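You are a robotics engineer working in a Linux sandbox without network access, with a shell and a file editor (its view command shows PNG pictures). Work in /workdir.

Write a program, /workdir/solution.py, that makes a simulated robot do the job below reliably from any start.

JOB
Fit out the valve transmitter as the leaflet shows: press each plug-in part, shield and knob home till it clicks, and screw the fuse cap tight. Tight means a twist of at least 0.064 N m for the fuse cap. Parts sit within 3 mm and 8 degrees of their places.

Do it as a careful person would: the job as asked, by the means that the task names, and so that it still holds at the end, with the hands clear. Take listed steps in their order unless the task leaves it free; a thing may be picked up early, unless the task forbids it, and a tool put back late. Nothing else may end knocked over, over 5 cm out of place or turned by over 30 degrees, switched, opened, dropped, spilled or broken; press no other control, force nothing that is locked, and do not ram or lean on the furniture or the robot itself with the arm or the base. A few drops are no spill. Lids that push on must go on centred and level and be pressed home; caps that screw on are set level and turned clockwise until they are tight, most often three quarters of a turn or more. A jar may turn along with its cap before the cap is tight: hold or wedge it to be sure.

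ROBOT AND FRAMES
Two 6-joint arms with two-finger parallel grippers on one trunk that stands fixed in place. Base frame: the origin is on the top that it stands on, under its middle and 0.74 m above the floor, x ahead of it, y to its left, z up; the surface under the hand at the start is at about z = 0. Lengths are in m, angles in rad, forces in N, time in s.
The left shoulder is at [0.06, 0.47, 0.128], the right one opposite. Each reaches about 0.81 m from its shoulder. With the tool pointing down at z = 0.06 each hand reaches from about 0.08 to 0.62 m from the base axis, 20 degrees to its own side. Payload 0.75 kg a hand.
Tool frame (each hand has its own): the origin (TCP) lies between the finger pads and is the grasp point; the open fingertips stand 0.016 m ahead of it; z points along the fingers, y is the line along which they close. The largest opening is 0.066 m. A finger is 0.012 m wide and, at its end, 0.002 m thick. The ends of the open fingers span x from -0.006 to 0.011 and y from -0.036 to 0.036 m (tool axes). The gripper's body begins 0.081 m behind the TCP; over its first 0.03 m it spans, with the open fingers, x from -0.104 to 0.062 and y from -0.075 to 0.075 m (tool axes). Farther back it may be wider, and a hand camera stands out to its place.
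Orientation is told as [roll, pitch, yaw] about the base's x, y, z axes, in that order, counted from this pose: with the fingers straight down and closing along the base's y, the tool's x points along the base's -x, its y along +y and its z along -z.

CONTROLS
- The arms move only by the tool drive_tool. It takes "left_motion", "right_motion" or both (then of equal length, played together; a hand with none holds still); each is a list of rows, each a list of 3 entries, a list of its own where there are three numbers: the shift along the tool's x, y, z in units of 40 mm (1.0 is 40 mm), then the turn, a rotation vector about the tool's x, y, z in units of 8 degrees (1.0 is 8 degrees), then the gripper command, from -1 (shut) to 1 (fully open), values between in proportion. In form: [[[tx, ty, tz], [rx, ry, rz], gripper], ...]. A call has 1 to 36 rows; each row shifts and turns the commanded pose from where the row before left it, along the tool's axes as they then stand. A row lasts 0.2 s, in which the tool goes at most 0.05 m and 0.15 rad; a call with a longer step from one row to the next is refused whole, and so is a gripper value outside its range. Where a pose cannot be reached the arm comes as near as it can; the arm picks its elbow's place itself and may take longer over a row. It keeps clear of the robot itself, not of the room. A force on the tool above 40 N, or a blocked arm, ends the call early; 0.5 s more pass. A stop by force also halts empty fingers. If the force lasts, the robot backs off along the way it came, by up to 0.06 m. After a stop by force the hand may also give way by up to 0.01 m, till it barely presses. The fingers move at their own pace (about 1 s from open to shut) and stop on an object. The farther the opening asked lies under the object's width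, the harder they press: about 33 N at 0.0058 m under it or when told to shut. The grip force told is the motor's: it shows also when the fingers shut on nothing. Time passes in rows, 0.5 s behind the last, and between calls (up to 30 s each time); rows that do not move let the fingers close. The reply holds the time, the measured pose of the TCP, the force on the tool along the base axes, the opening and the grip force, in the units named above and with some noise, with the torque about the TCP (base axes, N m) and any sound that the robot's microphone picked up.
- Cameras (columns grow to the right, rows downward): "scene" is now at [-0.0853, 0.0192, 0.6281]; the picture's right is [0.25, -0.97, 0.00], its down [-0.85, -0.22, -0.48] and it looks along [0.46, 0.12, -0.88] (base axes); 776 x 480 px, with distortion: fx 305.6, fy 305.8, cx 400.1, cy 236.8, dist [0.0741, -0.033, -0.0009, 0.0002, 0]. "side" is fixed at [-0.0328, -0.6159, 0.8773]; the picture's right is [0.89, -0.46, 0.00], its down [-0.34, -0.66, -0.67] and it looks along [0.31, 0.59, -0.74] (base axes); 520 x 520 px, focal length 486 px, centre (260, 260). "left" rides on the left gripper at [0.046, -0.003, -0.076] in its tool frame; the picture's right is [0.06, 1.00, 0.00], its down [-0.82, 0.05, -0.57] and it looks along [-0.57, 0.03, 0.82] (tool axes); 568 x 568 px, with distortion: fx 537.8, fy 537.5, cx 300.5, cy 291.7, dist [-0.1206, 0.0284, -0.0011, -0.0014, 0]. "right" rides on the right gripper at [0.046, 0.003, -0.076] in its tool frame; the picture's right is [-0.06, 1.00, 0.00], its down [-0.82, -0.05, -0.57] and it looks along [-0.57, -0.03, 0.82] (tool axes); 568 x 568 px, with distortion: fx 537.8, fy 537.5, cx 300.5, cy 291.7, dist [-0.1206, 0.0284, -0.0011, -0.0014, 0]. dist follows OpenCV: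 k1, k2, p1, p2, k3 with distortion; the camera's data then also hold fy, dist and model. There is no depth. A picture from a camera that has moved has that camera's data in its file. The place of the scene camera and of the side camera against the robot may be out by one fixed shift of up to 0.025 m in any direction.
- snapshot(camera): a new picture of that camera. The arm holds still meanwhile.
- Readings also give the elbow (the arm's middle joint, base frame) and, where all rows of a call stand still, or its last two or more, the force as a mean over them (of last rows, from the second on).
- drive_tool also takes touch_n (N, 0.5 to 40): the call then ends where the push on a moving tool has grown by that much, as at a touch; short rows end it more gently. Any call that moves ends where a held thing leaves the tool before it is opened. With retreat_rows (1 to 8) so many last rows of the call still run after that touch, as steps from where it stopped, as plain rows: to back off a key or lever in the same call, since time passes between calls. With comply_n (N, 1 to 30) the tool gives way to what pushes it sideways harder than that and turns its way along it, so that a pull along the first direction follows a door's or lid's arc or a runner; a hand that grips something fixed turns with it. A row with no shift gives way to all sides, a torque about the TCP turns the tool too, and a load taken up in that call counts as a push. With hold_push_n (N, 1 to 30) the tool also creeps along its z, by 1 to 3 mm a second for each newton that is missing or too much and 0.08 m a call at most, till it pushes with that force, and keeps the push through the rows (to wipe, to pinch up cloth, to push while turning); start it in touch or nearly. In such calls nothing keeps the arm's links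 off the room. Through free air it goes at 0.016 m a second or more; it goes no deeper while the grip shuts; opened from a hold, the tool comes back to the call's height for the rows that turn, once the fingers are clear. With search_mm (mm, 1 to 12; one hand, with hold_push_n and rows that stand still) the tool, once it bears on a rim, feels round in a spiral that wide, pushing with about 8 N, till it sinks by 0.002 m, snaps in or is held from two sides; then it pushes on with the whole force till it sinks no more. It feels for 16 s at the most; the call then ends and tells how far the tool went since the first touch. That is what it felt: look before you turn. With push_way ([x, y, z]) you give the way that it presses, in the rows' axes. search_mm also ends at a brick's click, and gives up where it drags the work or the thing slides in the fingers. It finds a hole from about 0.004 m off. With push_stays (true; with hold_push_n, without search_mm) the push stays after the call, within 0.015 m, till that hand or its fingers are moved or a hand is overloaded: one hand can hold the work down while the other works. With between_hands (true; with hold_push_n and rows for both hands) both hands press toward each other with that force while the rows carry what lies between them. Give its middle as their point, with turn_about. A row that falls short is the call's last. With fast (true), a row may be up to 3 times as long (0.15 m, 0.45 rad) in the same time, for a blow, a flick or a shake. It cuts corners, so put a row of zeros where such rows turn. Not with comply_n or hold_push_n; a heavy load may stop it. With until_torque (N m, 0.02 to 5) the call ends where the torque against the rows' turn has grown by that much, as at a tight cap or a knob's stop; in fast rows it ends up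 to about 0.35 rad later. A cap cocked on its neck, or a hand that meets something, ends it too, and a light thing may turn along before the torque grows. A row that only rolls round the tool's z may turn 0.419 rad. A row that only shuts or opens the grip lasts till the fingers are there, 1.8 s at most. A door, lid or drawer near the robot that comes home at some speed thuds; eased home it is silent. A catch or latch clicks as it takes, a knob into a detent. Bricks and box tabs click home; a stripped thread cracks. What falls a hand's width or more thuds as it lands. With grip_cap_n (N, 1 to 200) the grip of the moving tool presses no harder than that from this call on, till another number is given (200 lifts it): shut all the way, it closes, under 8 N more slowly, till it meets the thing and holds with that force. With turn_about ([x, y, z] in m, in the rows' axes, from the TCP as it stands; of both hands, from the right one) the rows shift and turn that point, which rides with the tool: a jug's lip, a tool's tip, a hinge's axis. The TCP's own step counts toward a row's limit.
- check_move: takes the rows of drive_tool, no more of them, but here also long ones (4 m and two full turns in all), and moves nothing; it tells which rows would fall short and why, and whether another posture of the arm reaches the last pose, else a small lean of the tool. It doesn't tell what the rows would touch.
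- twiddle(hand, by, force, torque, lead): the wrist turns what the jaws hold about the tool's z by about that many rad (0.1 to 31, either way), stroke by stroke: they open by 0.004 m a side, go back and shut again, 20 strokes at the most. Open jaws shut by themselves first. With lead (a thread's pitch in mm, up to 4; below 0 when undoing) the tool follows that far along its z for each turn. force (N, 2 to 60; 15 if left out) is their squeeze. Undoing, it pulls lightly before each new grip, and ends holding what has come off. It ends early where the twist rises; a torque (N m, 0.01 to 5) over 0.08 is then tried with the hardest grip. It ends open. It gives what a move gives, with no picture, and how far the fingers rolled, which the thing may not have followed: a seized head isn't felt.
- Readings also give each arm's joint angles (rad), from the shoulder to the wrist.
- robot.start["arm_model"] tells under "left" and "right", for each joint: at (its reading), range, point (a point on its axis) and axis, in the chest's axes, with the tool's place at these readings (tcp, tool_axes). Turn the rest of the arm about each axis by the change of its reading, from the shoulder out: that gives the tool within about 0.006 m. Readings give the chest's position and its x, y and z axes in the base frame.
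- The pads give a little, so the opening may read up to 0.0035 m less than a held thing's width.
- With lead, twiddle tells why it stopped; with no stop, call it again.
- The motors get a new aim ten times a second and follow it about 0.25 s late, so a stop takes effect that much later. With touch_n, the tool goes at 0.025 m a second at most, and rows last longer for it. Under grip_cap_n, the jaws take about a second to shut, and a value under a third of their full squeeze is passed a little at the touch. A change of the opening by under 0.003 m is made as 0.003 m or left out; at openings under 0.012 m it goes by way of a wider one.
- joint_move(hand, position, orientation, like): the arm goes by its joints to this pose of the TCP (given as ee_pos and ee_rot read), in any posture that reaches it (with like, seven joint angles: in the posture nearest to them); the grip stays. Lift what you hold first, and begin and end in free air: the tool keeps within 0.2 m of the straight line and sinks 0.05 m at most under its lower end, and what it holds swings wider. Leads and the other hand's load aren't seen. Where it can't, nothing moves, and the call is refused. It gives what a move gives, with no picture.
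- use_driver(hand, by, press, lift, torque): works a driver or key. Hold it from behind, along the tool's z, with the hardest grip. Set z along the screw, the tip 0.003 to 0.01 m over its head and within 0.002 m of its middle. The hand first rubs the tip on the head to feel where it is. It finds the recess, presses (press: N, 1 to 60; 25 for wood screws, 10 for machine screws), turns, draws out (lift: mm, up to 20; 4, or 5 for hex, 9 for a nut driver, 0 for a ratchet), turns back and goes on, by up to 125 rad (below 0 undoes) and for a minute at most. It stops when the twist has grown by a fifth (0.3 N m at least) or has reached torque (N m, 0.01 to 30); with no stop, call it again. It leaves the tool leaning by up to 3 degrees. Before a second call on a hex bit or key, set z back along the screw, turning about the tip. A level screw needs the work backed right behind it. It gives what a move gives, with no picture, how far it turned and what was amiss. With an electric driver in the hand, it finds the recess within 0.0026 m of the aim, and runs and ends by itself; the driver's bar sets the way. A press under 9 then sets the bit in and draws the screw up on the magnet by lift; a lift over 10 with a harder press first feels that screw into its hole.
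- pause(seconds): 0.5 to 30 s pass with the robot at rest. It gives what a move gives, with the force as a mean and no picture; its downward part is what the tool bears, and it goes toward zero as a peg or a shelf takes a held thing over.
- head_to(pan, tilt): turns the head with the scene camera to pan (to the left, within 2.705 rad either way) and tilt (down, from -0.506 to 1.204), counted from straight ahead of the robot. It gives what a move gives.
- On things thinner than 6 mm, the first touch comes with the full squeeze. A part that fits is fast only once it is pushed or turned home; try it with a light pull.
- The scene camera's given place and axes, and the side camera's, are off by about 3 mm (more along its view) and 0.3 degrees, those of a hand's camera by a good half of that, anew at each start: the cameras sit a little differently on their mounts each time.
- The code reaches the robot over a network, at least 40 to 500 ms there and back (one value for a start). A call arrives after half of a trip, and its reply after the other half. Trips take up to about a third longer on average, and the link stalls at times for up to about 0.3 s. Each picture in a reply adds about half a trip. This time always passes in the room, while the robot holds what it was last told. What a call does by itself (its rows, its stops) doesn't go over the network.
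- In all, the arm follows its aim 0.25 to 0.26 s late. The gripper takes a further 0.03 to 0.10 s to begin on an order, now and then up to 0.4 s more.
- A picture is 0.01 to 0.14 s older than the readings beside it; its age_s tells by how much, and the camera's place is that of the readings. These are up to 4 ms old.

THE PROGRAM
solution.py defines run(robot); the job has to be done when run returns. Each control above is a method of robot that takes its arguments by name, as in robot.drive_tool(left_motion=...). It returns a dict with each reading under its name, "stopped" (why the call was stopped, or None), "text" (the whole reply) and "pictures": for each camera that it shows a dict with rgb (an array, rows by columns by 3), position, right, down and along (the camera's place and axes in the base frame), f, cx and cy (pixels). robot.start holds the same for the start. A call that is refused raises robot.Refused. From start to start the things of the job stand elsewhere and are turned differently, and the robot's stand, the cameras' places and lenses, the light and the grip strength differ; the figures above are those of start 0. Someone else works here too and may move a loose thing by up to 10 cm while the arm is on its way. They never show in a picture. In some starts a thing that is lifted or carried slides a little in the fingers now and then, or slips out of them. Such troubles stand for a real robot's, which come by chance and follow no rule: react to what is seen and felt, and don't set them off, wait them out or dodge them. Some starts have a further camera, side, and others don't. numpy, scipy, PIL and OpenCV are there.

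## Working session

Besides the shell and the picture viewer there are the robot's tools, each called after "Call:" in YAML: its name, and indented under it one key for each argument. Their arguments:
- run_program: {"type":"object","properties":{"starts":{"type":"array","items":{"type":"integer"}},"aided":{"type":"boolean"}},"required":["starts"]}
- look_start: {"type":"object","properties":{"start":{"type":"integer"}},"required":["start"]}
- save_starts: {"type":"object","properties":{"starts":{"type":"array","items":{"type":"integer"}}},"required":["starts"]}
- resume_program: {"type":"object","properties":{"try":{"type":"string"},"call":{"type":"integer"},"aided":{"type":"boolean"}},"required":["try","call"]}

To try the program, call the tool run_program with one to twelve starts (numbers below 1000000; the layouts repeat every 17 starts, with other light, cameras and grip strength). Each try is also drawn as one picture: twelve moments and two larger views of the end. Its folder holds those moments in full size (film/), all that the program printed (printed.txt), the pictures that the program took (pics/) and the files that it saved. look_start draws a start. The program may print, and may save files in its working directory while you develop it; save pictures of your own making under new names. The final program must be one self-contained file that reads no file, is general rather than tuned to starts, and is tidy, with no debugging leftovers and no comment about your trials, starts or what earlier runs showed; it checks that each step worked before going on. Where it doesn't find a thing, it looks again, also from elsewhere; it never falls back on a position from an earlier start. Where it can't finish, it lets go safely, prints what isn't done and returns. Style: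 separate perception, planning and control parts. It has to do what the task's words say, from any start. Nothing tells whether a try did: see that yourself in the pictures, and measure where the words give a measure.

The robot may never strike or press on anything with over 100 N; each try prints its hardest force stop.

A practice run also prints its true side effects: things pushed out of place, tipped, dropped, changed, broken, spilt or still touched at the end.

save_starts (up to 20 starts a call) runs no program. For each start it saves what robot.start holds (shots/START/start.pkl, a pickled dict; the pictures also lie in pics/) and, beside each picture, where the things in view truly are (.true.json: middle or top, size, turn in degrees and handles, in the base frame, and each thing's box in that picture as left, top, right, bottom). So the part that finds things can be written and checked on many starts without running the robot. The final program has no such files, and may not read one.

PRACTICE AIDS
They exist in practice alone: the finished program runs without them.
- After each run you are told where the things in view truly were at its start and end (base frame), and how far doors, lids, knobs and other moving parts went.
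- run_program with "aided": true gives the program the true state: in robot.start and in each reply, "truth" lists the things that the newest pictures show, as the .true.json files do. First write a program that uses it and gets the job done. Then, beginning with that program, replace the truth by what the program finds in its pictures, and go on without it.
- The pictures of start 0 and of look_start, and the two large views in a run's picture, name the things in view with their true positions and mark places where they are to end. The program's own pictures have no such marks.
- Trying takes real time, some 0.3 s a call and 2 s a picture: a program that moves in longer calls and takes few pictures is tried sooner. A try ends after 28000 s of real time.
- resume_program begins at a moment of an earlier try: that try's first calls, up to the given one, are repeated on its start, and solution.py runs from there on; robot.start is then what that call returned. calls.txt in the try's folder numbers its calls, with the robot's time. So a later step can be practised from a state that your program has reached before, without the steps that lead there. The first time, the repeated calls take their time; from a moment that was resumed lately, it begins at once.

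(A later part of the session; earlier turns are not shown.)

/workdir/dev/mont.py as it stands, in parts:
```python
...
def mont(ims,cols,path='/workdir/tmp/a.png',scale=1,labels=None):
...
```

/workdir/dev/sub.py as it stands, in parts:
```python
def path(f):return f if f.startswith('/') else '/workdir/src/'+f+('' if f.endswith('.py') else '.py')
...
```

Call:
run_program:
  starts: [376,395,379,380,383,385,388,389]

```text
start 376: the program ran to its end; ended at 2284 s after 1092 calls; force stops 0; side effects: none; picture: runs/059_start376/film.png
truly, at the start (base frame, m): anode cooler middle [0.154, 0.082, 0.009], turned -42.0 degrees; anode cooler middle [0.102, 0.158, 0.009], turned -122.0 degrees; cartridge fuse middle [0.207, -0.072, 0.019], turned 34.0 degrees; output valve middle [0.512, 0.434, 0.018], turned -178.0 degrees; output valve middle [0.562, 0.27, 0.018], turned -4.0 degrees; tank coil middle [0.457, 0.177, 0.015], turned -170.0 degrees; antenna relay middle [0.225, 0.43, 0.014], turned -59.0 degrees; small valve middle [0.164, 0.003, 0.01], turned 92.0 degrees; valve shield middle [0.126, -0.31, 0.016], turned 107.0 degrees; small valve middle [0.539, -0.31, 0.01], turned 138.0 degrees; valve shield middle [0.479, -0.185, 0.016], turned 173.0 degrees; small valve middle [0.183, -0.119, 0.01], turned 87.0 degrees; valve shield middle [0.406, -0.298, 0.016], turned -160.0 degrees; red crystal middle [0.481, -0.268, 0.005], turned 84.0 degrees; yellow crystal middle [0.453, -0.353, 0.005], turned 81.0 degrees; blue crystal middle [0.495, -0.143, 0.005], turned 55.0 degrees
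truly, at the end (base frame, m): anode cooler middle [0.404, 0.008, 0.153], turned 34.0 degrees; anode cooler middle [0.404, -0.058, 0.153], turned -20.0 degrees; cartridge fuse middle [0.336, 0.114, 0.069], turned 109.0 degrees; output valve middle [0.404, -0.058, 0.102], turned 27.0 degrees; output valve middle [0.404, 0.008, 0.102], turned 109.0 degrees; tank coil middle [0.404, -0.124, 0.084], turned 106.0 degrees; antenna relay middle [0.336, 0.062, 0.072], turned -180.0 degrees; small valve middle [0.342, -0.108, 0.077], turned -79.0 degrees; valve shield middle [0.342, 0.008, 0.08], turned 156.0 degrees; small valve middle [0.342, 0.008, 0.077], turned -138.0 degrees; valve shield middle [0.342, -0.05, 0.08], turned -151.0 degrees; small valve middle [0.342, -0.05, 0.077], turned -139.0 degrees; valve shield middle [0.342, -0.108, 0.08], turned -119.0 degrees; red crystal middle [0.286, 0.108, 0.064], turned 90.0 degrees; yellow crystal middle [0.286, 0.058, 0.064], turned -90.0 degrees; blue crystal middle [0.286, 0.008, 0.064], turned -90.0 degrees
Trying again: the coil has been moved.

start 395: the program ran to its end; ended at 2593 s after 1170 calls; force stops 0; side effects: none; picture: runs/059_start395/film.png
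truly, at the start (base frame, m): anode cooler middle [0.388, 0.265, 0.009], turned -55.0 degrees; anode cooler middle [0.123, 0.346, 0.009], turned 68.0 degrees; cartridge fuse middle [0.2, -0.262, 0.019], turned -118.0 degrees; output valve middle [0.454, 0.239, 0.018], turned 2.0 degrees; output valve middle [0.478, 0.356, 0.018], turned -37.0 degrees; tank coil middle [0.443, 0.053, 0.015], turned -178.0 degrees; antenna relay middle [0.138, 0.214, 0.014], turned -97.0 degrees; small valve middle [0.347, -0.143, 0.01], turned 2.0 degrees; valve shield middle [0.453, -0.038, 0.016], turned -93.0 degrees; small valve middle [0.279, -0.334, 0.011], turned 100.0 degrees; valve shield middle [0.366, -0.3, 0.016], turned -140.0 degrees; small valve middle [0.441, -0.199, 0.01], turned 89.0 degrees; valve shield middle [0.475, -0.417, 0.016], turned -76.0 degrees; red crystal middle [0.146, -0.085, 0.005], turned -175.0 degrees; yellow crystal middle [0.417, -0.409, 0.005], turned 6.0 degrees; blue crystal middle [0.455, -0.108, 0.005], turned -54.0 degrees
truly, at the end (base frame, m): anode cooler middle [0.354, 0.058, 0.153], turned 19.0 degrees; anode cooler middle [0.354, -0.008, 0.153], turned -147.0 degrees; output valve middle [0.354, 0.058, 0.102], turned 27.0 degrees; output valve middle [0.354, -0.008, 0.102], turned 27.0 degrees; tank coil middle [0.354, -0.074, 0.084], turned 86.0 degrees; antenna relay middle [0.286, 0.112, 0.072], turned 179.0 degrees; small valve middle [0.292, 0.0, 0.077], turned -94.0 degrees; valve shield middle [0.292, 0.058, 0.08], turned -131.0 degrees; small valve middle [0.292, -0.058, 0.077], turned 112.0 degrees; valve shield middle [0.292, 0.0, 0.08], turned -76.0 degrees; small valve middle [0.292, 0.058, 0.077], turned -109.0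 degrees; valve shield middle [0.292, -0.058, 0.08], turned -139.0 degrees; red crystal middle [0.236, 0.158, 0.064], turned -89.0 degrees; yellow crystal middle [0.236, 0.108, 0.064], turned -90.0 degrees; blue crystal middle [0.236, 0.058, 0.064], turned -90.0 degrees; fuse cap middle [0.286, 0.164, 0.081], turned -161.0 degrees

start 379: the program ran to its end; ended at 2382 s after 1149 calls; force stops 0; side effects: none; picture: runs/059_start379/film.png
truly, at the start (base frame, m): anode cooler middle [0.131, 0.15, 0.009], turned -34.0 degrees; anode cooler middle [0.02, 0.346, 0.009], turned -140.0 degrees; cartridge fuse middle [0.432, -0.273, 0.019], turned -145.0 degrees; output valve middle [0.14, 0.211, 0.019], turned 82.0 degrees; output valve middle [0.235, 0.477, 0.018], turned -127.0 degrees; tank coil middle [0.564, 0.348, 0.015], turned 7.0 degrees; antenna relay middle [0.435, 0.085, 0.014], turned -169.0 degrees; small valve middle [0.41, -0.321, 0.01], turned 101.0 degrees; valve shield middle [0.381, -0.21, 0.016], turned -71.0 degrees; small valve middle [0.327, -0.353, 0.01], turned -175.0 degrees; valve shield middle [0.27, -0.343, 0.016], turned -101.0 degrees; small valve middle [0.279, -0.442, 0.01], turned -85.0 degrees; valve shield middle [0.392, -0.414, 0.016], turned -6.0 degrees; red crystal middle [0.136, -0.349, 0.005], turned -173.0 degrees; yellow crystal middle [0.151, -0.214, 0.005], turned -137.0 degrees; blue crystal middle [0.343, -0.272, 0.005], turned -104.0 degrees
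truly, at the end (base frame, m): anode cooler middle [0.354, -0.008, 0.153], turned 10.0 degrees; anode cooler middle [0.354, 0.058, 0.153], turned -19.0 degrees; cartridge fuse middle [0.286, 0.164, 0.069], turned -160.0 degrees; output valve middle [0.354, -0.008, 0.102], turned 76.0 degrees; output valve middle [0.354, 0.058, 0.102], turned 58.0 degrees; tank coil middle [0.354, -0.074, 0.084], turned 83.0 degrees; antenna relay middle [0.286, 0.112, 0.072], turned -180.0 degrees; small valve middle [0.292, -0.058, 0.077], turned -74.0 degrees; valve shield middle [0.292, 0.058, 0.08], turned 43.0 degrees; small valve middle [0.292, 0.0, 0.077], turned -93.0 degrees; valve shield middle [0.292, 0.0, 0.08], turned -99.0 degrees; small valve middle [0.292, 0.058, 0.077], turned -108.0 degrees; valve shield middle [0.292, -0.058, 0.08], turned -138.0 degrees; red crystal middle [0.236, 0.158, 0.064], turned -89.0 degrees; yellow crystal middle [0.236, 0.108, 0.064], turned -90.0 degrees; blue crystal middle [0.236, 0.058, 0.064], turned -90.0 degrees
Trying again: the fingers do not get down to the relay.
Trying again: the relay has slipped out of the fingers.

start 380: the program ran to its end; ended at 2080 s after 1032 calls; force stops 0; side effects: none; picture: runs/059_start380/film.png
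truly, at the start (base frame, m): anode cooler middle [0.235, 0.51, 0.009], turned 73.0 degrees; anode cooler middle [0.434, 0.262, 0.009], turned -61.0 degrees; cartridge fuse middle [0.347, -0.266, 0.019], turned -136.0 degrees; output valve middle [0.094, 0.241, 0.018], turned -76.0 degrees; output valve middle [0.119, 0.058, 0.018], turned 85.0 degrees; tank coil middle [0.234, 0.419, 0.015], turned 153.0 degrees; antenna relay middle [0.418, 0.502, 0.014], turned 69.0 degrees; small valve middle [0.445, -0.183, 0.01], turned 1.0 degrees; valve shield middle [0.075, -0.228, 0.016], turned 66.0 degrees; small valve middle [0.414, -0.416, 0.01], turned -92.0 degrees; valve shield middle [0.45, -0.011, 0.016], turned 114.0 degrees; small valve middle [0.35, -0.331, 0.01], turned -143.0 degrees; valve shield middle [0.105, -0.328, 0.016], turned 106.0 degrees; red crystal middle [0.294, -0.377, 0.005], turned -141.0 degrees; yellow crystal middle [0.174, -0.184, 0.005], turned -27.0 degrees; blue crystal middle [0.172, -0.377, 0.005], turned 167.0 degrees
truly, at the end (base frame, m): anode cooler middle [0.354, -0.008, 0.153], turned 133.0 degrees; anode cooler middle [0.354, 0.058, 0.153], turned -52.0 degrees; cartridge fuse middle [0.286, 0.163, 0.069], turned 178.0 degrees; output valve middle [0.354, 0.058, 0.102], turned 57.0 degrees; output valve middle [0.354, -0.008, 0.102], turned 27.0 degrees; tank coil middle [0.354, -0.074, 0.084], turned -179.0 degrees; antenna relay middle [0.286, 0.112, 0.072], turned 180.0 degrees; small valve middle [0.292, -0.058, 0.077], turned -76.0 degrees; valve shield middle [0.292, 0.058, 0.08], turned -146.0 degrees; small valve middle [0.292, 0.058, 0.077], turned -123.0 degrees; valve shield middle [0.292, 0.0, 0.08],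 turned -62.0 degrees; small valve middle [0.292, 0.0, 0.077], turned -94.0 degrees; valve shield middle [0.292, -0.058, 0.08], turned -108.0 degrees; red crystal middle [0.236, 0.158, 0.064], turned -90.0 degrees; yellow crystal middle [0.236, 0.108, 0.064], turned -90.0 degrees; blue crystal middle [0.236, 0.058, 0.064], turned -89.0 degrees
Trying again: the small valve has been moved.

start 383: the program ran to its end; ended at 2386 s after 1008 calls; force stops 0; side effects: none; picture: runs/059_start383/film.png
truly, at the start (base frame, m): anode cooler middle [0.148, 0.187, 0.009], turned 37.0 degrees; anode cooler middle [0.214, 0.499, 0.009], turned 12.0 degrees; cartridge fuse middle [0.454, -0.398, 0.019], turned 154.0 degrees; output valve middle [0.482, 0.327, 0.018], turned 130.0 degrees; output valve middle [0.428, 0.449, 0.018], turned -161.0 degrees; tank coil middle [0.399, 0.28, 0.015], turned -75.0 degrees; antenna relay middle [0.076, 0.206, 0.014], turned 138.0 degrees; small valve middle [0.098, -0.167, 0.01], turned 6.0 degrees; valve shield middle [0.299, -0.47, 0.016], turned 70.0 degrees; small valve middle [0.476, -0.342, 0.01], turned -26.0 degrees; valve shield middle [0.144, -0.079, 0.016], turned 104.0 degrees; small valve middle [0.408, -0.33, 0.01], turned -169.0 degrees; valve shield middle [0.042, -0.315, 0.016], turned -17.0 degrees; red crystal middle [0.429, -0.141, 0.005], turned 168.0 degrees; yellow crystal middle [0.413, -0.236, 0.005], turned -93.0 degrees; blue crystal middle [0.364, -0.162, 0.005], turned 8.0 degrees
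truly, at the end (base frame, m): anode cooler middle [0.354, 0.058, 0.153], turned 127.0 degrees; anode cooler middle [0.354, -0.008, 0.153], turned 102.0 degrees; cartridge fuse middle [0.286, 0.164, 0.069], turned 138.0 degrees; output valve middle [0.354, -0.008, 0.102], turned 26.0 degrees; output valve middle [0.354, 0.058, 0.102], turned 25.0 degrees; tank coil middle [0.354, -0.074, 0.084], turned 65.0 degrees; antenna relay middle [0.286, 0.112, 0.072], turned 180.0 degrees; small valve middle [0.292, -0.058, 0.077], turned -101.0 degrees; valve shield middle [0.292, 0.058, 0.08], turned -108.0 degrees; small valve middle [0.292, 0.058, 0.077], turned -123.0 degrees; valve shield middle [0.292, 0.0, 0.08], turned -120.0 degrees; small valve middle [0.292, 0.0, 0.077], turned -95.0 degrees; valve shield middle [0.292, -0.058, 0.08], turned -21.0 degrees; red crystal middle [0.236, 0.158, 0.064], turned -90.0 degrees; yellow crystal middle [0.236, 0.108, 0.064], turned -90.0 degrees; blue crystal middle [0.236, 0.058, 0.064], turned -90.0 degrees

start 385: the program ran to its end; ended at 2033 s after 1013 calls; force stops 0; side effects: none; picture: runs/059_start385/film.png
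truly, at the start (base frame, m): anode cooler middle [0.17, 0.154, 0.009], turned 105.0 degrees; anode cooler middle [0.48, 0.3, 0.009], turned -45.0 degrees; cartridge fuse middle [0.19, -0.349, 0.019], turned -101.0 degrees; output valve middle [0.186, 0.017, 0.018], turned 174.0 degrees; output valve middle [0.256, 0.416, 0.018], turned 19.0 degrees; tank coil middle [0.464, 0.211, 0.015], turned -97.0 degrees; antenna relay middle [0.499, 0.359, 0.014], turned 165.0 degrees; small valve middle [0.452, -0.273, 0.01], turned -83.0 degrees; valve shield middle [0.416, -0.332, 0.016], turned -142.0 degrees; small valve middle [0.184, -0.144, 0.01], turned -23.0 degrees; valve shield middle [0.461, -0.199, 0.016], turned -105.0 degrees; small valve middle [0.508, -0.369, 0.01], turned 0.0 degrees; valve shield middle [0.452, -0.442, 0.016], turned 83.0 degrees; red crystal middle [0.25, -0.415, 0.005], turned 97.0 degrees; yellow crystal middle [0.362, -0.399, 0.005], turned 1.0 degrees; blue crystal middle [0.314, -0.467, 0.005], turned 53.0 degrees
truly, at the end (base frame, m): anode cooler middle [0.404, -0.058, 0.153], turned 165.0 degrees; anode cooler middle [0.404, 0.008, 0.153], turned -150.0 degrees; cartridge fuse middle [0.336, 0.114, 0.069], turned 64.0 degrees; output valve middle [0.404, 0.008, 0.102], turned 26.0 degrees; output valve middle [0.404, -0.058, 0.102], turned 116.0 degrees; tank coil middle [0.404, -0.124, 0.084], turned 90.0 degrees; antenna relay middle [0.336, 0.062, 0.072], turned 180.0 degrees; small valve middle [0.342, -0.108, 0.077], turned -79.0 degrees; valve shield middle [0.342, 0.008, 0.08], turned -163.0 degrees; small valve middle [0.342, 0.008, 0.077], turned 161.0 degrees; valve shield middle [0.342, -0.05, 0.08], turned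 -102.0 degrees; small valve middle [0.342, -0.05, 0.077], turned -137.0 degrees; valve shield middle [0.342, -0.108, 0.08], turned -163.0 degrees; red crystal middle [0.286, 0.108, 0.064], turned 90.0 degrees; yellow crystal middle [0.286, 0.058, 0.064], turned -90.0 degrees; blue crystal middle [0.286, 0.008, 0.064], turned -90.0 degrees
Trying again: the output valve has slipped out of the fingers.

start 388: the program ran to its end; ended at 2213 s after 1074 calls; force stops 0; side effects: none; picture: runs/059_start388/film.png
truly, at the start (base frame, m): anode cooler middle [0.431, 0.145, 0.009], turned -90.0 degrees; anode cooler middle [0.177, 0.433, 0.009], turned -83.0 degrees; cartridge fuse middle [0.379, -0.247, 0.019], turned -33.0 degrees; output valve middle [0.438, 0.372, 0.018], turned 3.0 degrees; output valve middle [0.294, 0.496, 0.018], turned -132.0 degrees; tank coil middle [0.509, 0.259, 0.015], turned -136.0 degrees; antenna relay middle [0.127, 0.203, 0.014], turned 170.0 degrees; small valve middle [0.449, 0.001, 0.01], turned -56.0 degrees; valve shield middle [0.391, -0.483, 0.016], turned -152.0 degrees; small valve middle [0.084, -0.07, 0.01], turned 27.0 degrees; valve shield middle [0.445, -0.078, 0.016], turned 85.0 degrees; small valve middle [0.495, -0.366, 0.01], turned -175.0 degrees; valve shield middle [0.411, -0.394, 0.016], turned 124.0 degrees; red crystal middle [0.237, -0.437, 0.005], turned -72.0 degrees; yellow crystal middle [0.309, -0.387, 0.005], turned 127.0 degrees; blue crystal middle [0.247, -0.39, 0.005], turned -106.0 degrees
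truly, at the end (base frame, m): anode cooler middle [0.354, -0.009, 0.153], turned -16.0 degrees; anode cooler middle [0.354, 0.057, 0.153], turned 7.0 degrees; cartridge fuse middle [0.286, 0.164, 0.069], turned -77.0 degrees; output valve middle [0.354, -0.008, 0.102], turned 27.0 degrees; output valve middle [0.354, 0.058, 0.102], turned 11.0 degrees; tank coil middle [0.354, -0.074, 0.084], turned 83.0 degrees; antenna relay middle [0.286, 0.112, 0.072], turned 180.0 degrees; valve shield middle [0.292, 0.058, 0.08], turned -108.0 degrees; small valve middle [0.292, 0.0, 0.077], turned -124.0 degrees; valve shield middle [0.292, 0.0, 0.08], turned -116.0 degrees; small valve middle [0.292, 0.058, 0.077], turned -108.0 degrees; valve shield middle [0.292, -0.058, 0.08], turned -138.0 degrees; red crystal middle [0.236, 0.158, 0.064], turned -90.0 degrees; yellow crystal middle [0.236, 0.108, 0.064], turned -90.0 degrees; blue crystal middle [0.236, 0.058, 0.064], turned -90.0 degrees; fuse cap middle [0.286, 0.164, 0.081], turned -179.0 degrees

start 389: the program ran to its end; ended at 2233 s after 1050 calls; force stops 0; side effects: none; picture: runs/059_start389/film.png
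truly, at the start (base frame, m): anode cooler middle [0.209, 0.354, 0.009], turned 175.0 degrees; anode cooler middle [0.297, 0.389, 0.009], turned 93.0 degrees; cartridge fuse middle [0.424, -0.325, 0.019], turned 20.0 degrees; output valve middle [0.207, 0.042, 0.018], turned 23.0 degrees; output valve middle [0.111, 0.143, 0.018], turned -119.0 degrees; tank coil middle [0.477, 0.214, 0.015], turned -84.0 degrees; antenna relay middle [0.465, 0.354, 0.014], turned -105.0 degrees; small valve middle [0.204, -0.302, 0.01], turned 23.0 degrees; valve shield middle [0.445, -0.503, 0.016], turned 33.0 degrees; small valve middle [0.183, -0.122, 0.01], turned 160.0 degrees; valve shield middle [0.083, -0.179, 0.016], turned -107.0 degrees; small valve middle [0.527, -0.426, 0.01], turned -60.0 degrees; valve shield middle [0.392, -0.398, 0.016], turned 86.0 degrees; red crystal middle [0.465, -0.371, 0.005], turned 65.0 degrees; yellow crystal middle [0.462, -0.272, 0.005], turned -99.0 degrees; blue crystal middle [0.287, -0.482, 0.005], turned -7.0 degrees
truly, at the end (base frame, m): anode cooler middle [0.404, 0.008, 0.153], turned -51.0 degrees; anode cooler middle [0.404, -0.058, 0.153], turned 123.0 degrees; cartridge fuse middle [0.336, 0.114, 0.069], turned -10.0 degrees; output valve middle [0.404, -0.058, 0.102], turned -147.0 degrees; output valve middle [0.404, 0.008, 0.102], turned 79.0 degrees; tank coil middle [0.404, -0.124, 0.084], turned 90.0 degrees; antenna relay middle [0.336, 0.062, 0.072], turned 180.0 degrees; small valve middle [0.342, -0.05, 0.077], turned -139.0 degrees; valve shield middle [0.342, 0.008, 0.08], turned -137.0 degrees; small valve middle [0.342, -0.108, 0.077], turned -87.0 degrees; valve shield middle [0.342, -0.05, 0.08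], turned -69.0 degrees; small valve middle [0.342, 0.008, 0.077], turned -139.0 degrees; valve shield middle [0.342, -0.108, 0.08], turned -160.0 degrees; red crystal middle [0.286, 0.108, 0.064], turned 90.0 degrees; yellow crystal middle [0.286, 0.058, 0.064], turned -90.0 degrees; blue crystal middle [0.286, 0.008, 0.064], turned -90.0 degrees
```

```bash
cd /workdir; ls runs/059_start376/film; cat > tmp/ends.py <<'E'
import sys,glob,cv2
sys.path.insert(0,'dev')
from mont import mont
ims=[];L=[]
for d in sorted(glob.glob('runs/058_*')+glob.glob('runs/059_*')):
    F=sorted(glob.glob(d+'/film/*'))
    F=[f for f in F if f.endswith(('.png','.jpg'))]
    im=cv2.imread(F[11])[...,::-1];h,w=im.shape[:2]
    ims.append(im[int(h*.36):int(h*.80),int(w*.36):int(w*.70)]);L.append(d[-3:])
print(F,im.shape)
mont(ims,4,scale=400/ims[0].shape[1],labels=L)
E
python tmp/ends.py; cat src/v_cap.py
```

```text
00_0s.png
01_54s.png
02_104s.png
03_198s.png
04_358s.png
05_525s.png
06_816s.png
07_1066s.png
08_1315s.png
09_1619s.png
10_1906s.png
11_2284s.png
['runs/059_start395/film/00_0s.png', 'runs/059_start395/film/01_69s.png', 'runs/059_start395/film/02_119s.png', 'runs/059_start395/film/03_227s.png', 'runs/059_start395/film/04_413s.png', 'runs/059_start395/film/05_582s.png', 'runs/059_start395/film/06_897s.png', 'runs/059_start395/film/07_1172s.png', 'runs/059_start395/film/08_1444s.png', 'runs/059_start395/film/09_1777s.png', 'runs/059_start395/film/10_2097s.png', 'runs/059_start395/film/11_2593s.png'] (400, 640, 3)


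# ======================================================================
# Control: screwing the fuse cap tight
# ======================================================================

CAP_GRIP = 20
CAP_HOLD = 0.031
CAP_STEP = 0.15
CAP_PUSH = 2
CAP_STROKES = 6
# The twist as it is read, with the wrist's own friction in it, at which the cap is well past tight.
TIGHT_TWIST = 0.17


def cap_stroke(space, cap, opening):
    """The posture with the hand straight above the cap, and the range through which the wrist can roll there."""
    q = space.kinematics.joints(cap.pose @ shift(z=CAP_HOLD) @ FINGERS_DOWN)
    rolls = np.arange(-2.85, 2.86, 0.05)
    postures = np.c_[np.tile(q[:5], (len(rolls), 1)), rolls]
    free = np.r_[False, space.clearance(postures, opening) > 0, False]
    starts, ends = np.flatnonzero(free[1:] & ~free[:-1]), np.flatnonzero(free[:-1] & ~free[1:])
    if not len(starts):
        return q, 0.0, 0.0
    longest = (ends - starts).argmax()
    return q, rolls[starts[longest]], rolls[ends[longest] - 1]


def turn_cap(arm, q, last_roll, axis):
    """Rolls the wrist on from a posture, bearing down lightly; gives the angle turned and whether the cap is tight."""
    first_roll, twists = q[5], [0.0]
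    while q[5] + CAP_STEP < last_roll:
        tool = arm.kinematics.tool(q) @ spin(Z, CAP_STEP)
        tool[Z, 3] = arm.tool[Z, 3] - 0.0003
        q = arm.kinematics.joints(tool)
        if arm.push(tool, axis, CAP_PUSH, rolling=True):
            break
        twists.append(arm.reply[arm.side + "_torque"][Z])
        if twists[-1] > TIGHT_TWIST and twists[-1] + twists[-2] > 1.6 * TIGHT_TWIST:
            trace("   twists", np.array(twists) * 100)
            return q[5] - first_roll, True
    trace("   twists", np.array(twists) * 100)
    return q[5] - first_roll, False


def tighten_cap(crew, cap):
    """Turns the cap clockwise, stroke by stroke, until it is found tight again on a fresh grip; says whether it was."""
    opening = HOLDS["fuse cap"][2][0] * MM + 0.007
    strokes = {side: cap_stroke(crew.space(side, [cap], 0.0, PARKED[OTHER_SIDE[side]]), cap, opening) for side in SIDES}
    side = max(SIDES, key=lambda s: strokes[s][2] - strokes[s][1])
    arm, (q, first_roll, last_roll) = crew.arms[side], strokes[side]
    trace("cap stroke", side, first_roll, last_roll)
    if last_roll - first_roll < 1:
        raise Trouble("there is no room to turn the fuse cap")
    start = arm.kinematics.tool(np.r_[q[:5], first_roll])
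    crew.park(OTHER_SIDE[side])
    arm.open_to(opening)
    was_tight = False
    for _ in range(int(CAP_STROKES * 5.7 / (last_roll - first_roll))):
        crew.travel(side, arm.kinematics.joints(shift(z=0.03) @ start))
        arm.relax()
        arm.go_straight(start, 0.2, True)
        arm.settle(start, np.array([0, 0, 0.008]), 0.0007)
        arm.set_grip(0, grip_cap_n=CAP_GRIP)
        if abs(arm.opening - opening + 0.0085) > 0.003:
            arm.set_grip(opening, grip_cap_n=FULL_GRIP)
            arm.go_straight(shift(z=0.03) @ arm.tool, 0.3)
            break
        turned, tight = turn_cap(arm, arm.kinematics.joints(start), last_roll, cap.pose[:3, 3])
        arm.ease_off()
        arm.set_grip(opening, grip_cap_n=FULL_GRIP)
        arm.go_straight(shift(z=0.03) @ arm.tool, 0.3)
        if tight and was_tight and turned < 1:
            return True
        was_tight = tight
    return False
```

View /workdir/tmp/a.png

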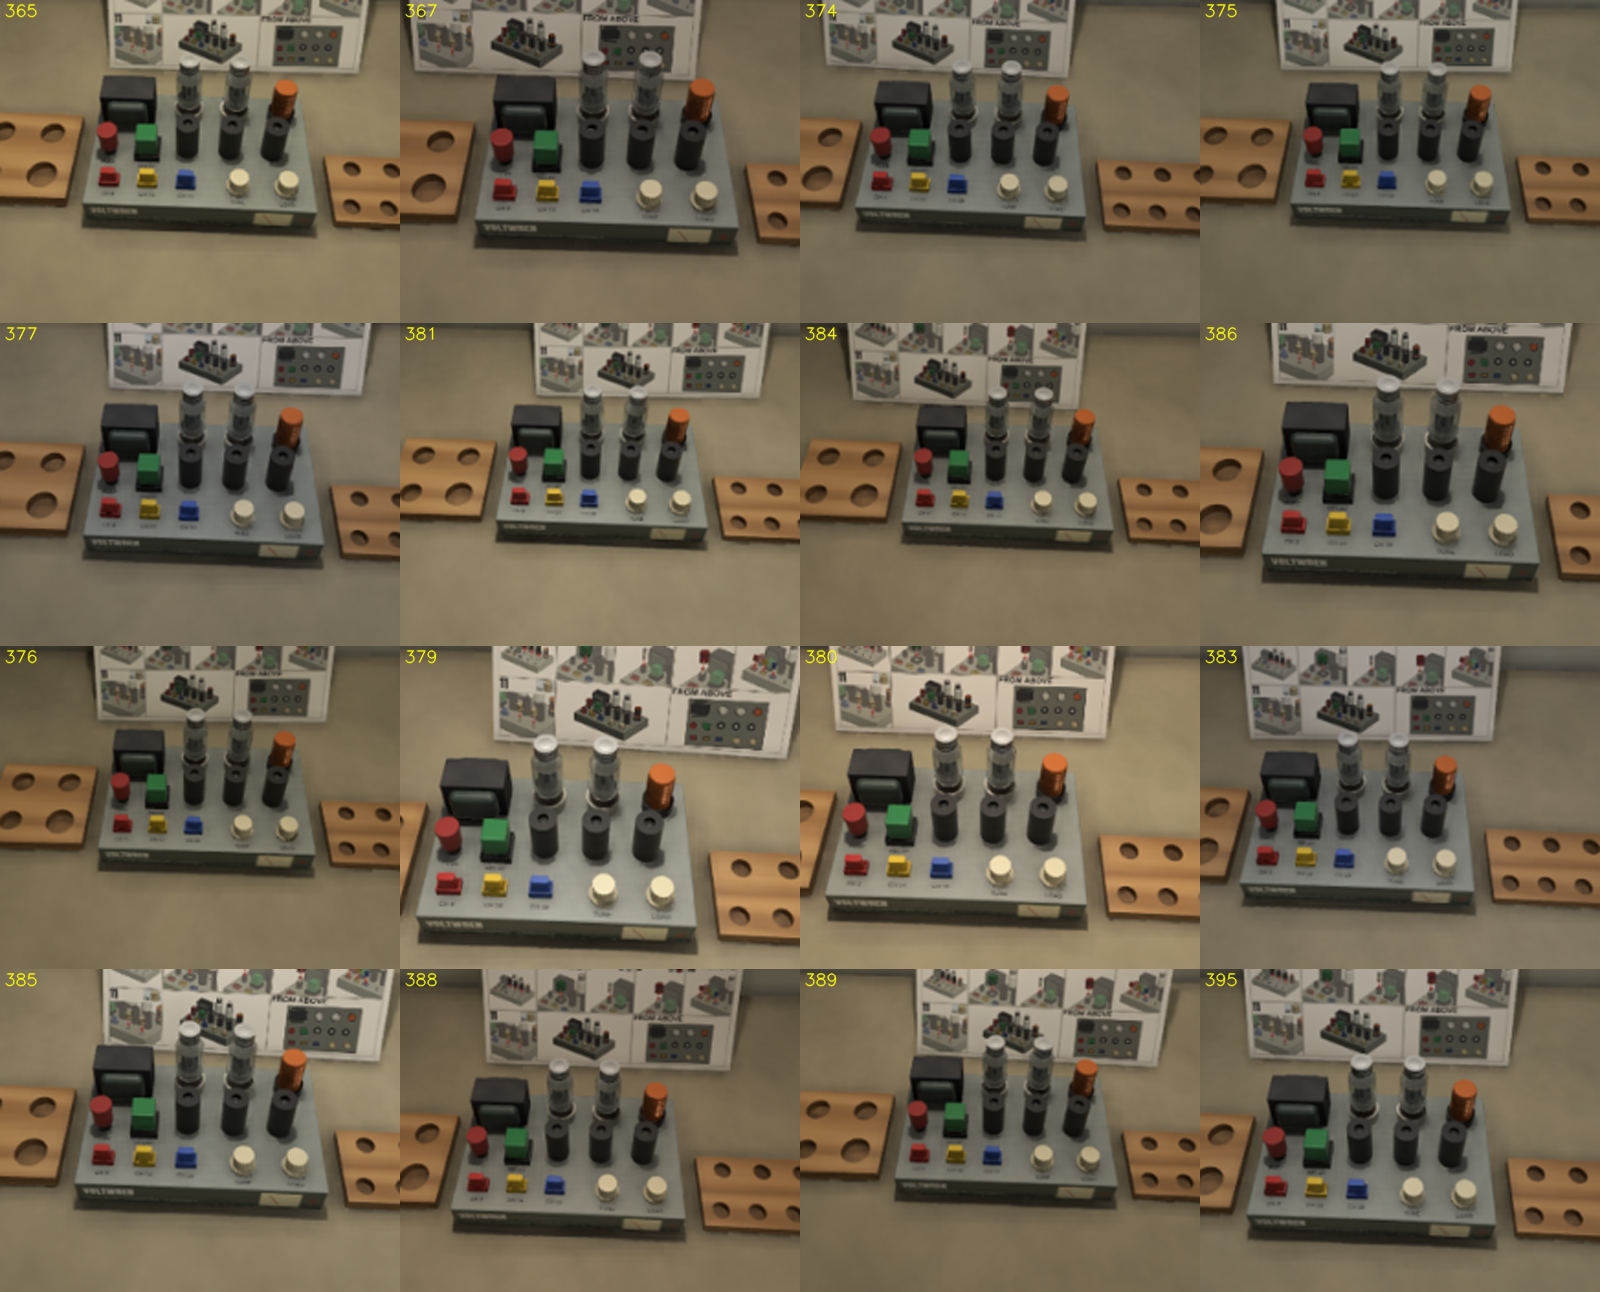

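```bash
cd /workdir && cmp solution.py tmp/final_c.py && echo final; grep -n "^import\|^from" solution.py; grep -n -i -E "(#|\"\"\").*(trial|practice|run [0-9]|start [0-9]|earlier run|debug|todo|layout)" solution.py; grep -n -E "np\.(load|save)|imread|imwrite|[^_.a-z]open\(|pickle|truth|trace" solution.py; grep -n "print(" solution.py; awk 'length>135' solution.py | wc -l; grep -n "^# [A-Z].*:" solution.py | head -30
```

```text
final
7:import functools
8:import itertools
9:import re
10:from collections import Counter
11:from contextlib import suppress
12:from dataclasses import dataclass, field, replace
14:import cv2
15:import numpy as np
16:from scipy.optimize import least_squares
17:from scipy.spatial.transform import Rotation
3349:                print("Trying again: %s." % trouble)
3374:            print("Not done: a part has come loose near %s and does not latch again." % arm.place_of_pop.round(2))
3387:                print("Stopped: %s." % trouble)
3396:        print("Stopped: %s." % trouble)
3397:        print("Not done: " + ", ".join(seat.kind for seat in job.planner.open_seats))
0
26:# Geometry: poses are 4 x 4 matrices, and may be stacked
126:# The robot: kinematics and outline
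211:# A finger's cross-sections in the tool frame (mm): z, least x, most x, thickness.
261:# Outlines: the edges that a thing shows to a camera (built in mm)
365:# The transmitter, in mm: x to the back, y to the left, z up from its top
416:# What stands round the transmitter, in the same frame: corners of boxes.
418:# The racks' holes for each kind of part: x, y, height of the rim.
468:# The parts, in mm: the origin at the middle of the foot, z up the part
613:# Round parts that are thinner in places: radius, from height, to height.
669:# Where the fingers may hold each kind: from height, to height, and the widths there along y and along x.
674:# Where the fingertips press on each kind from above: the height, and the opening between them.
721:# Perception: pictures, and fitting outlines to them
918:# Perception: where the hands and their cameras really are
1047:# Perception: measuring a part
1052:# How far a part may be from where it was last seen: shifts and turns in the base frame.
1227:# Perception: finding parts on the table
1423:# Perception: how a part sits in the fingers
1543:# Perception: what is known of the bench
1637:# Planning: free space and paths
1801:# Planning: where to look from
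1901:# Planning: how to hold a part
1907:# How a fingertip may be set beside a part, least and most: its height as a share of the part's, the gap between them,
2099:# Planning: which part to move, with which hand, and where to
2408:# Control: one arm
2414:# For each joint: torque to the radian, its lag at rest and through friction, and how far these vary between arms.
2597:# Control: moving about and looking
2815:# Control: taking a part up and putting it down
2826:# Where to aim, try by try, while a part lands on its rim: along the way that it can slide in the fingers.
3216:# Control: screwing the fuse cap tight
```

Call:
run_program:
  starts: [387,390]

```text
start 387: the program ran to its end; ended at 2344 s after 1125 calls; force stops 0; side effects: none; picture: runs/060_start387/film.png
truly, at the start (base frame, m): anode cooler middle [0.268, 0.464, 0.009], turned -165.0 degrees; anode cooler middle [0.537, 0.413, 0.009], turned 129.0 degrees; cartridge fuse middle [0.193, -0.442, 0.019], turned -81.0 degrees; output valve middle [0.53, 0.279, 0.018], turned -167.0 degrees; output valve middle [0.217, 0.079, 0.018], turned -30.0 degrees; tank coil middle [0.333, 0.363, 0.015], turned -9.0 degrees; antenna relay middle [0.467, 0.283, 0.014], turned -64.0 degrees; small valve middle [0.185, -0.375, 0.01], turned 141.0 degrees; valve shield middle [0.574, -0.299, 0.016], turned 110.0 degrees; small valve middle [0.243, -0.348, 0.01], turned -27.0 degrees; valve shield middle [0.479, -0.258, 0.016], turned -177.0 degrees; small valve middle [0.424, -0.449, 0.01], turned -38.0 degrees; valve shield middle [0.197, -0.213, 0.016], turned 118.0 degrees; red crystal middle [0.506, -0.311, 0.005], turned -33.0 degrees; yellow crystal middle [0.256, -0.415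, 0.005], turned -121.0 degrees; blue crystal middle [0.147, -0.029, 0.005], turned 6.0 degrees
truly, at the end (base frame, m): anode cooler middle [0.404, -0.058, 0.153], turned -62.0 degrees; anode cooler middle [0.404, 0.008, 0.153], turned 131.0 degrees; cartridge fuse middle [0.336, 0.114, 0.069], turned 129.0 degrees; output valve middle [0.404, -0.058, 0.102], turned 101.0 degrees; output valve middle [0.404, 0.008, 0.102], turned 131.0 degrees; tank coil middle [0.404, -0.124, 0.084], turned 144.0 degrees; antenna relay middle [0.336, 0.062, 0.072], turned 180.0 degrees; small valve middle [0.342, -0.05, 0.077], turned -138.0 degrees; valve shield middle [0.342, 0.008, 0.08], turned -177.0 degrees; small valve middle [0.342, -0.108, 0.077], turned -78.0 degrees; valve shield middle [0.342, -0.05, 0.08], turned -120.0 degrees; small valve middle [0.342, 0.008, 0.077], turned -123.0 degrees; valve shield middle [0.342, -0.108, 0.08], turned 90.0 degrees; red crystal middle [0.286, 0.108, 0.064], turned -90.0 degrees; yellow crystal middle [0.286, 0.058, 0.064], turned -90.0 degrees; blue crystal middle [0.286, 0.008, 0.064], turned 90.0 degrees
Trying again: the fingers do not get down to the coil.

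start 390: the program ran to its end; ended at 2110 s after 1023 calls; force stops 0; side effects: none; picture: runs/060_start390/film.png
truly, at the start (base frame, m): anode cooler middle [0.486, 0.212, 0.009], turned 150.0 degrees; anode cooler middle [0.386, 0.487, 0.009], turned -107.0 degrees; cartridge fuse middle [0.435, -0.486, 0.019], turned 52.0 degrees; output valve middle [0.247, 0.334, 0.018], turned 170.0 degrees; output valve middle [0.523, 0.341, 0.018], turned -19.0 degrees; tank coil middle [0.109, 0.195, 0.015], turned -69.0 degrees; antenna relay middle [0.38, 0.425, 0.014], turned 143.0 degrees; small valve middle [0.501, -0.473, 0.01], turned 12.0 degrees; valve shield middle [0.118, -0.093, 0.016], turned -100.0 degrees; small valve middle [0.484, -0.027, 0.01], turned 75.0 degrees; valve shield middle [0.141, -0.252, 0.016], turned -109.0 degrees; small valve middle [0.521, -0.249, 0.01], turned -123.0 degrees; valve shield middle [0.207, -0.239, 0.016], turned 88.0 degrees; red crystal middle [0.44, -0.379, 0.005], turned 81.0 degrees; yellow crystal middle [0.215, 0.028, 0.005], turned -89.0 degrees; blue crystal middle [0.433, -0.205, 0.005], turned -141.0 degrees
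truly, at the end (base frame, m): anode cooler middle [0.404, -0.058, 0.153], turned 179.0 degrees; anode cooler middle [0.404, 0.008, 0.153], turned 117.0 degrees; cartridge fuse middle [0.336, 0.114, 0.069], turned -143.0 degrees; output valve middle [0.404, -0.058, 0.102], turned 99.0 degrees; output valve middle [0.404, 0.008, 0.102], turned 50.0 degrees; tank coil middle [0.404, -0.124, 0.084], turned 129.0 degrees; antenna relay middle [0.336, 0.062, 0.072], turned 180.0 degrees; small valve middle [0.342, -0.05, 0.077], turned -139.0 degrees; valve shield middle [0.342, 0.008, 0.08], turned -164.0 degrees; valve shield middle [0.342, -0.05, 0.08], turned -149.0 degrees; small valve middle [0.342, -0.108, 0.077], turned -79.0 degrees; valve shield middle [0.342, -0.108, 0.08], turned -138.0 degrees; red crystal middle [0.286, 0.108, 0.064], turned 90.0 degrees; yellow crystal middle [0.286, 0.058, 0.064], turned 90.0 degrees; blue crystal middle [0.286, 0.008, 0.064], turned -90.0 degrees; fuse cap middle [0.336, 0.114, 0.081], turned 1.0 degrees
Trying again: the coil has been moved.
Trying again: the fingers do not get down to the small valve.
Trying again: the fingers do not get down to the small valve.
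Trying again: the fingers do not get down to the shield.
```

```bash
cd /workdir && sed -i "s#glob.glob('runs/058_\*')+glob.glob('runs/059_\*')#glob.glob('runs/060_*')#; s#ims.append(im\[.*\]);#ims.append(im);#; s#mont(ims,4,scale=400/ims\[0\].shape\[1\]#mont(ims,2,scale=1.25#" tmp/ends.py && python tmp/ends.py >/dev/null; cmp solution.py runs/060_start390/solution.py && cmp solution.py runs/058_start365/solution.py && echo "same file as tried"
```

```text
same file as tried
```

View /workdir/tmp/a.png

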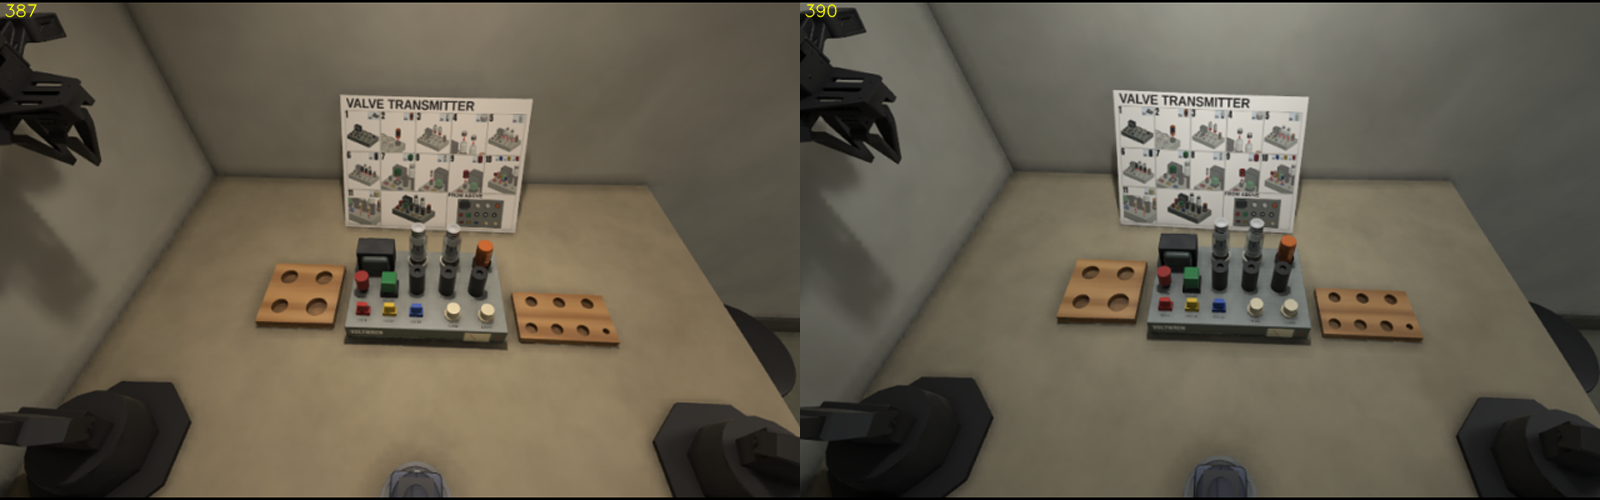

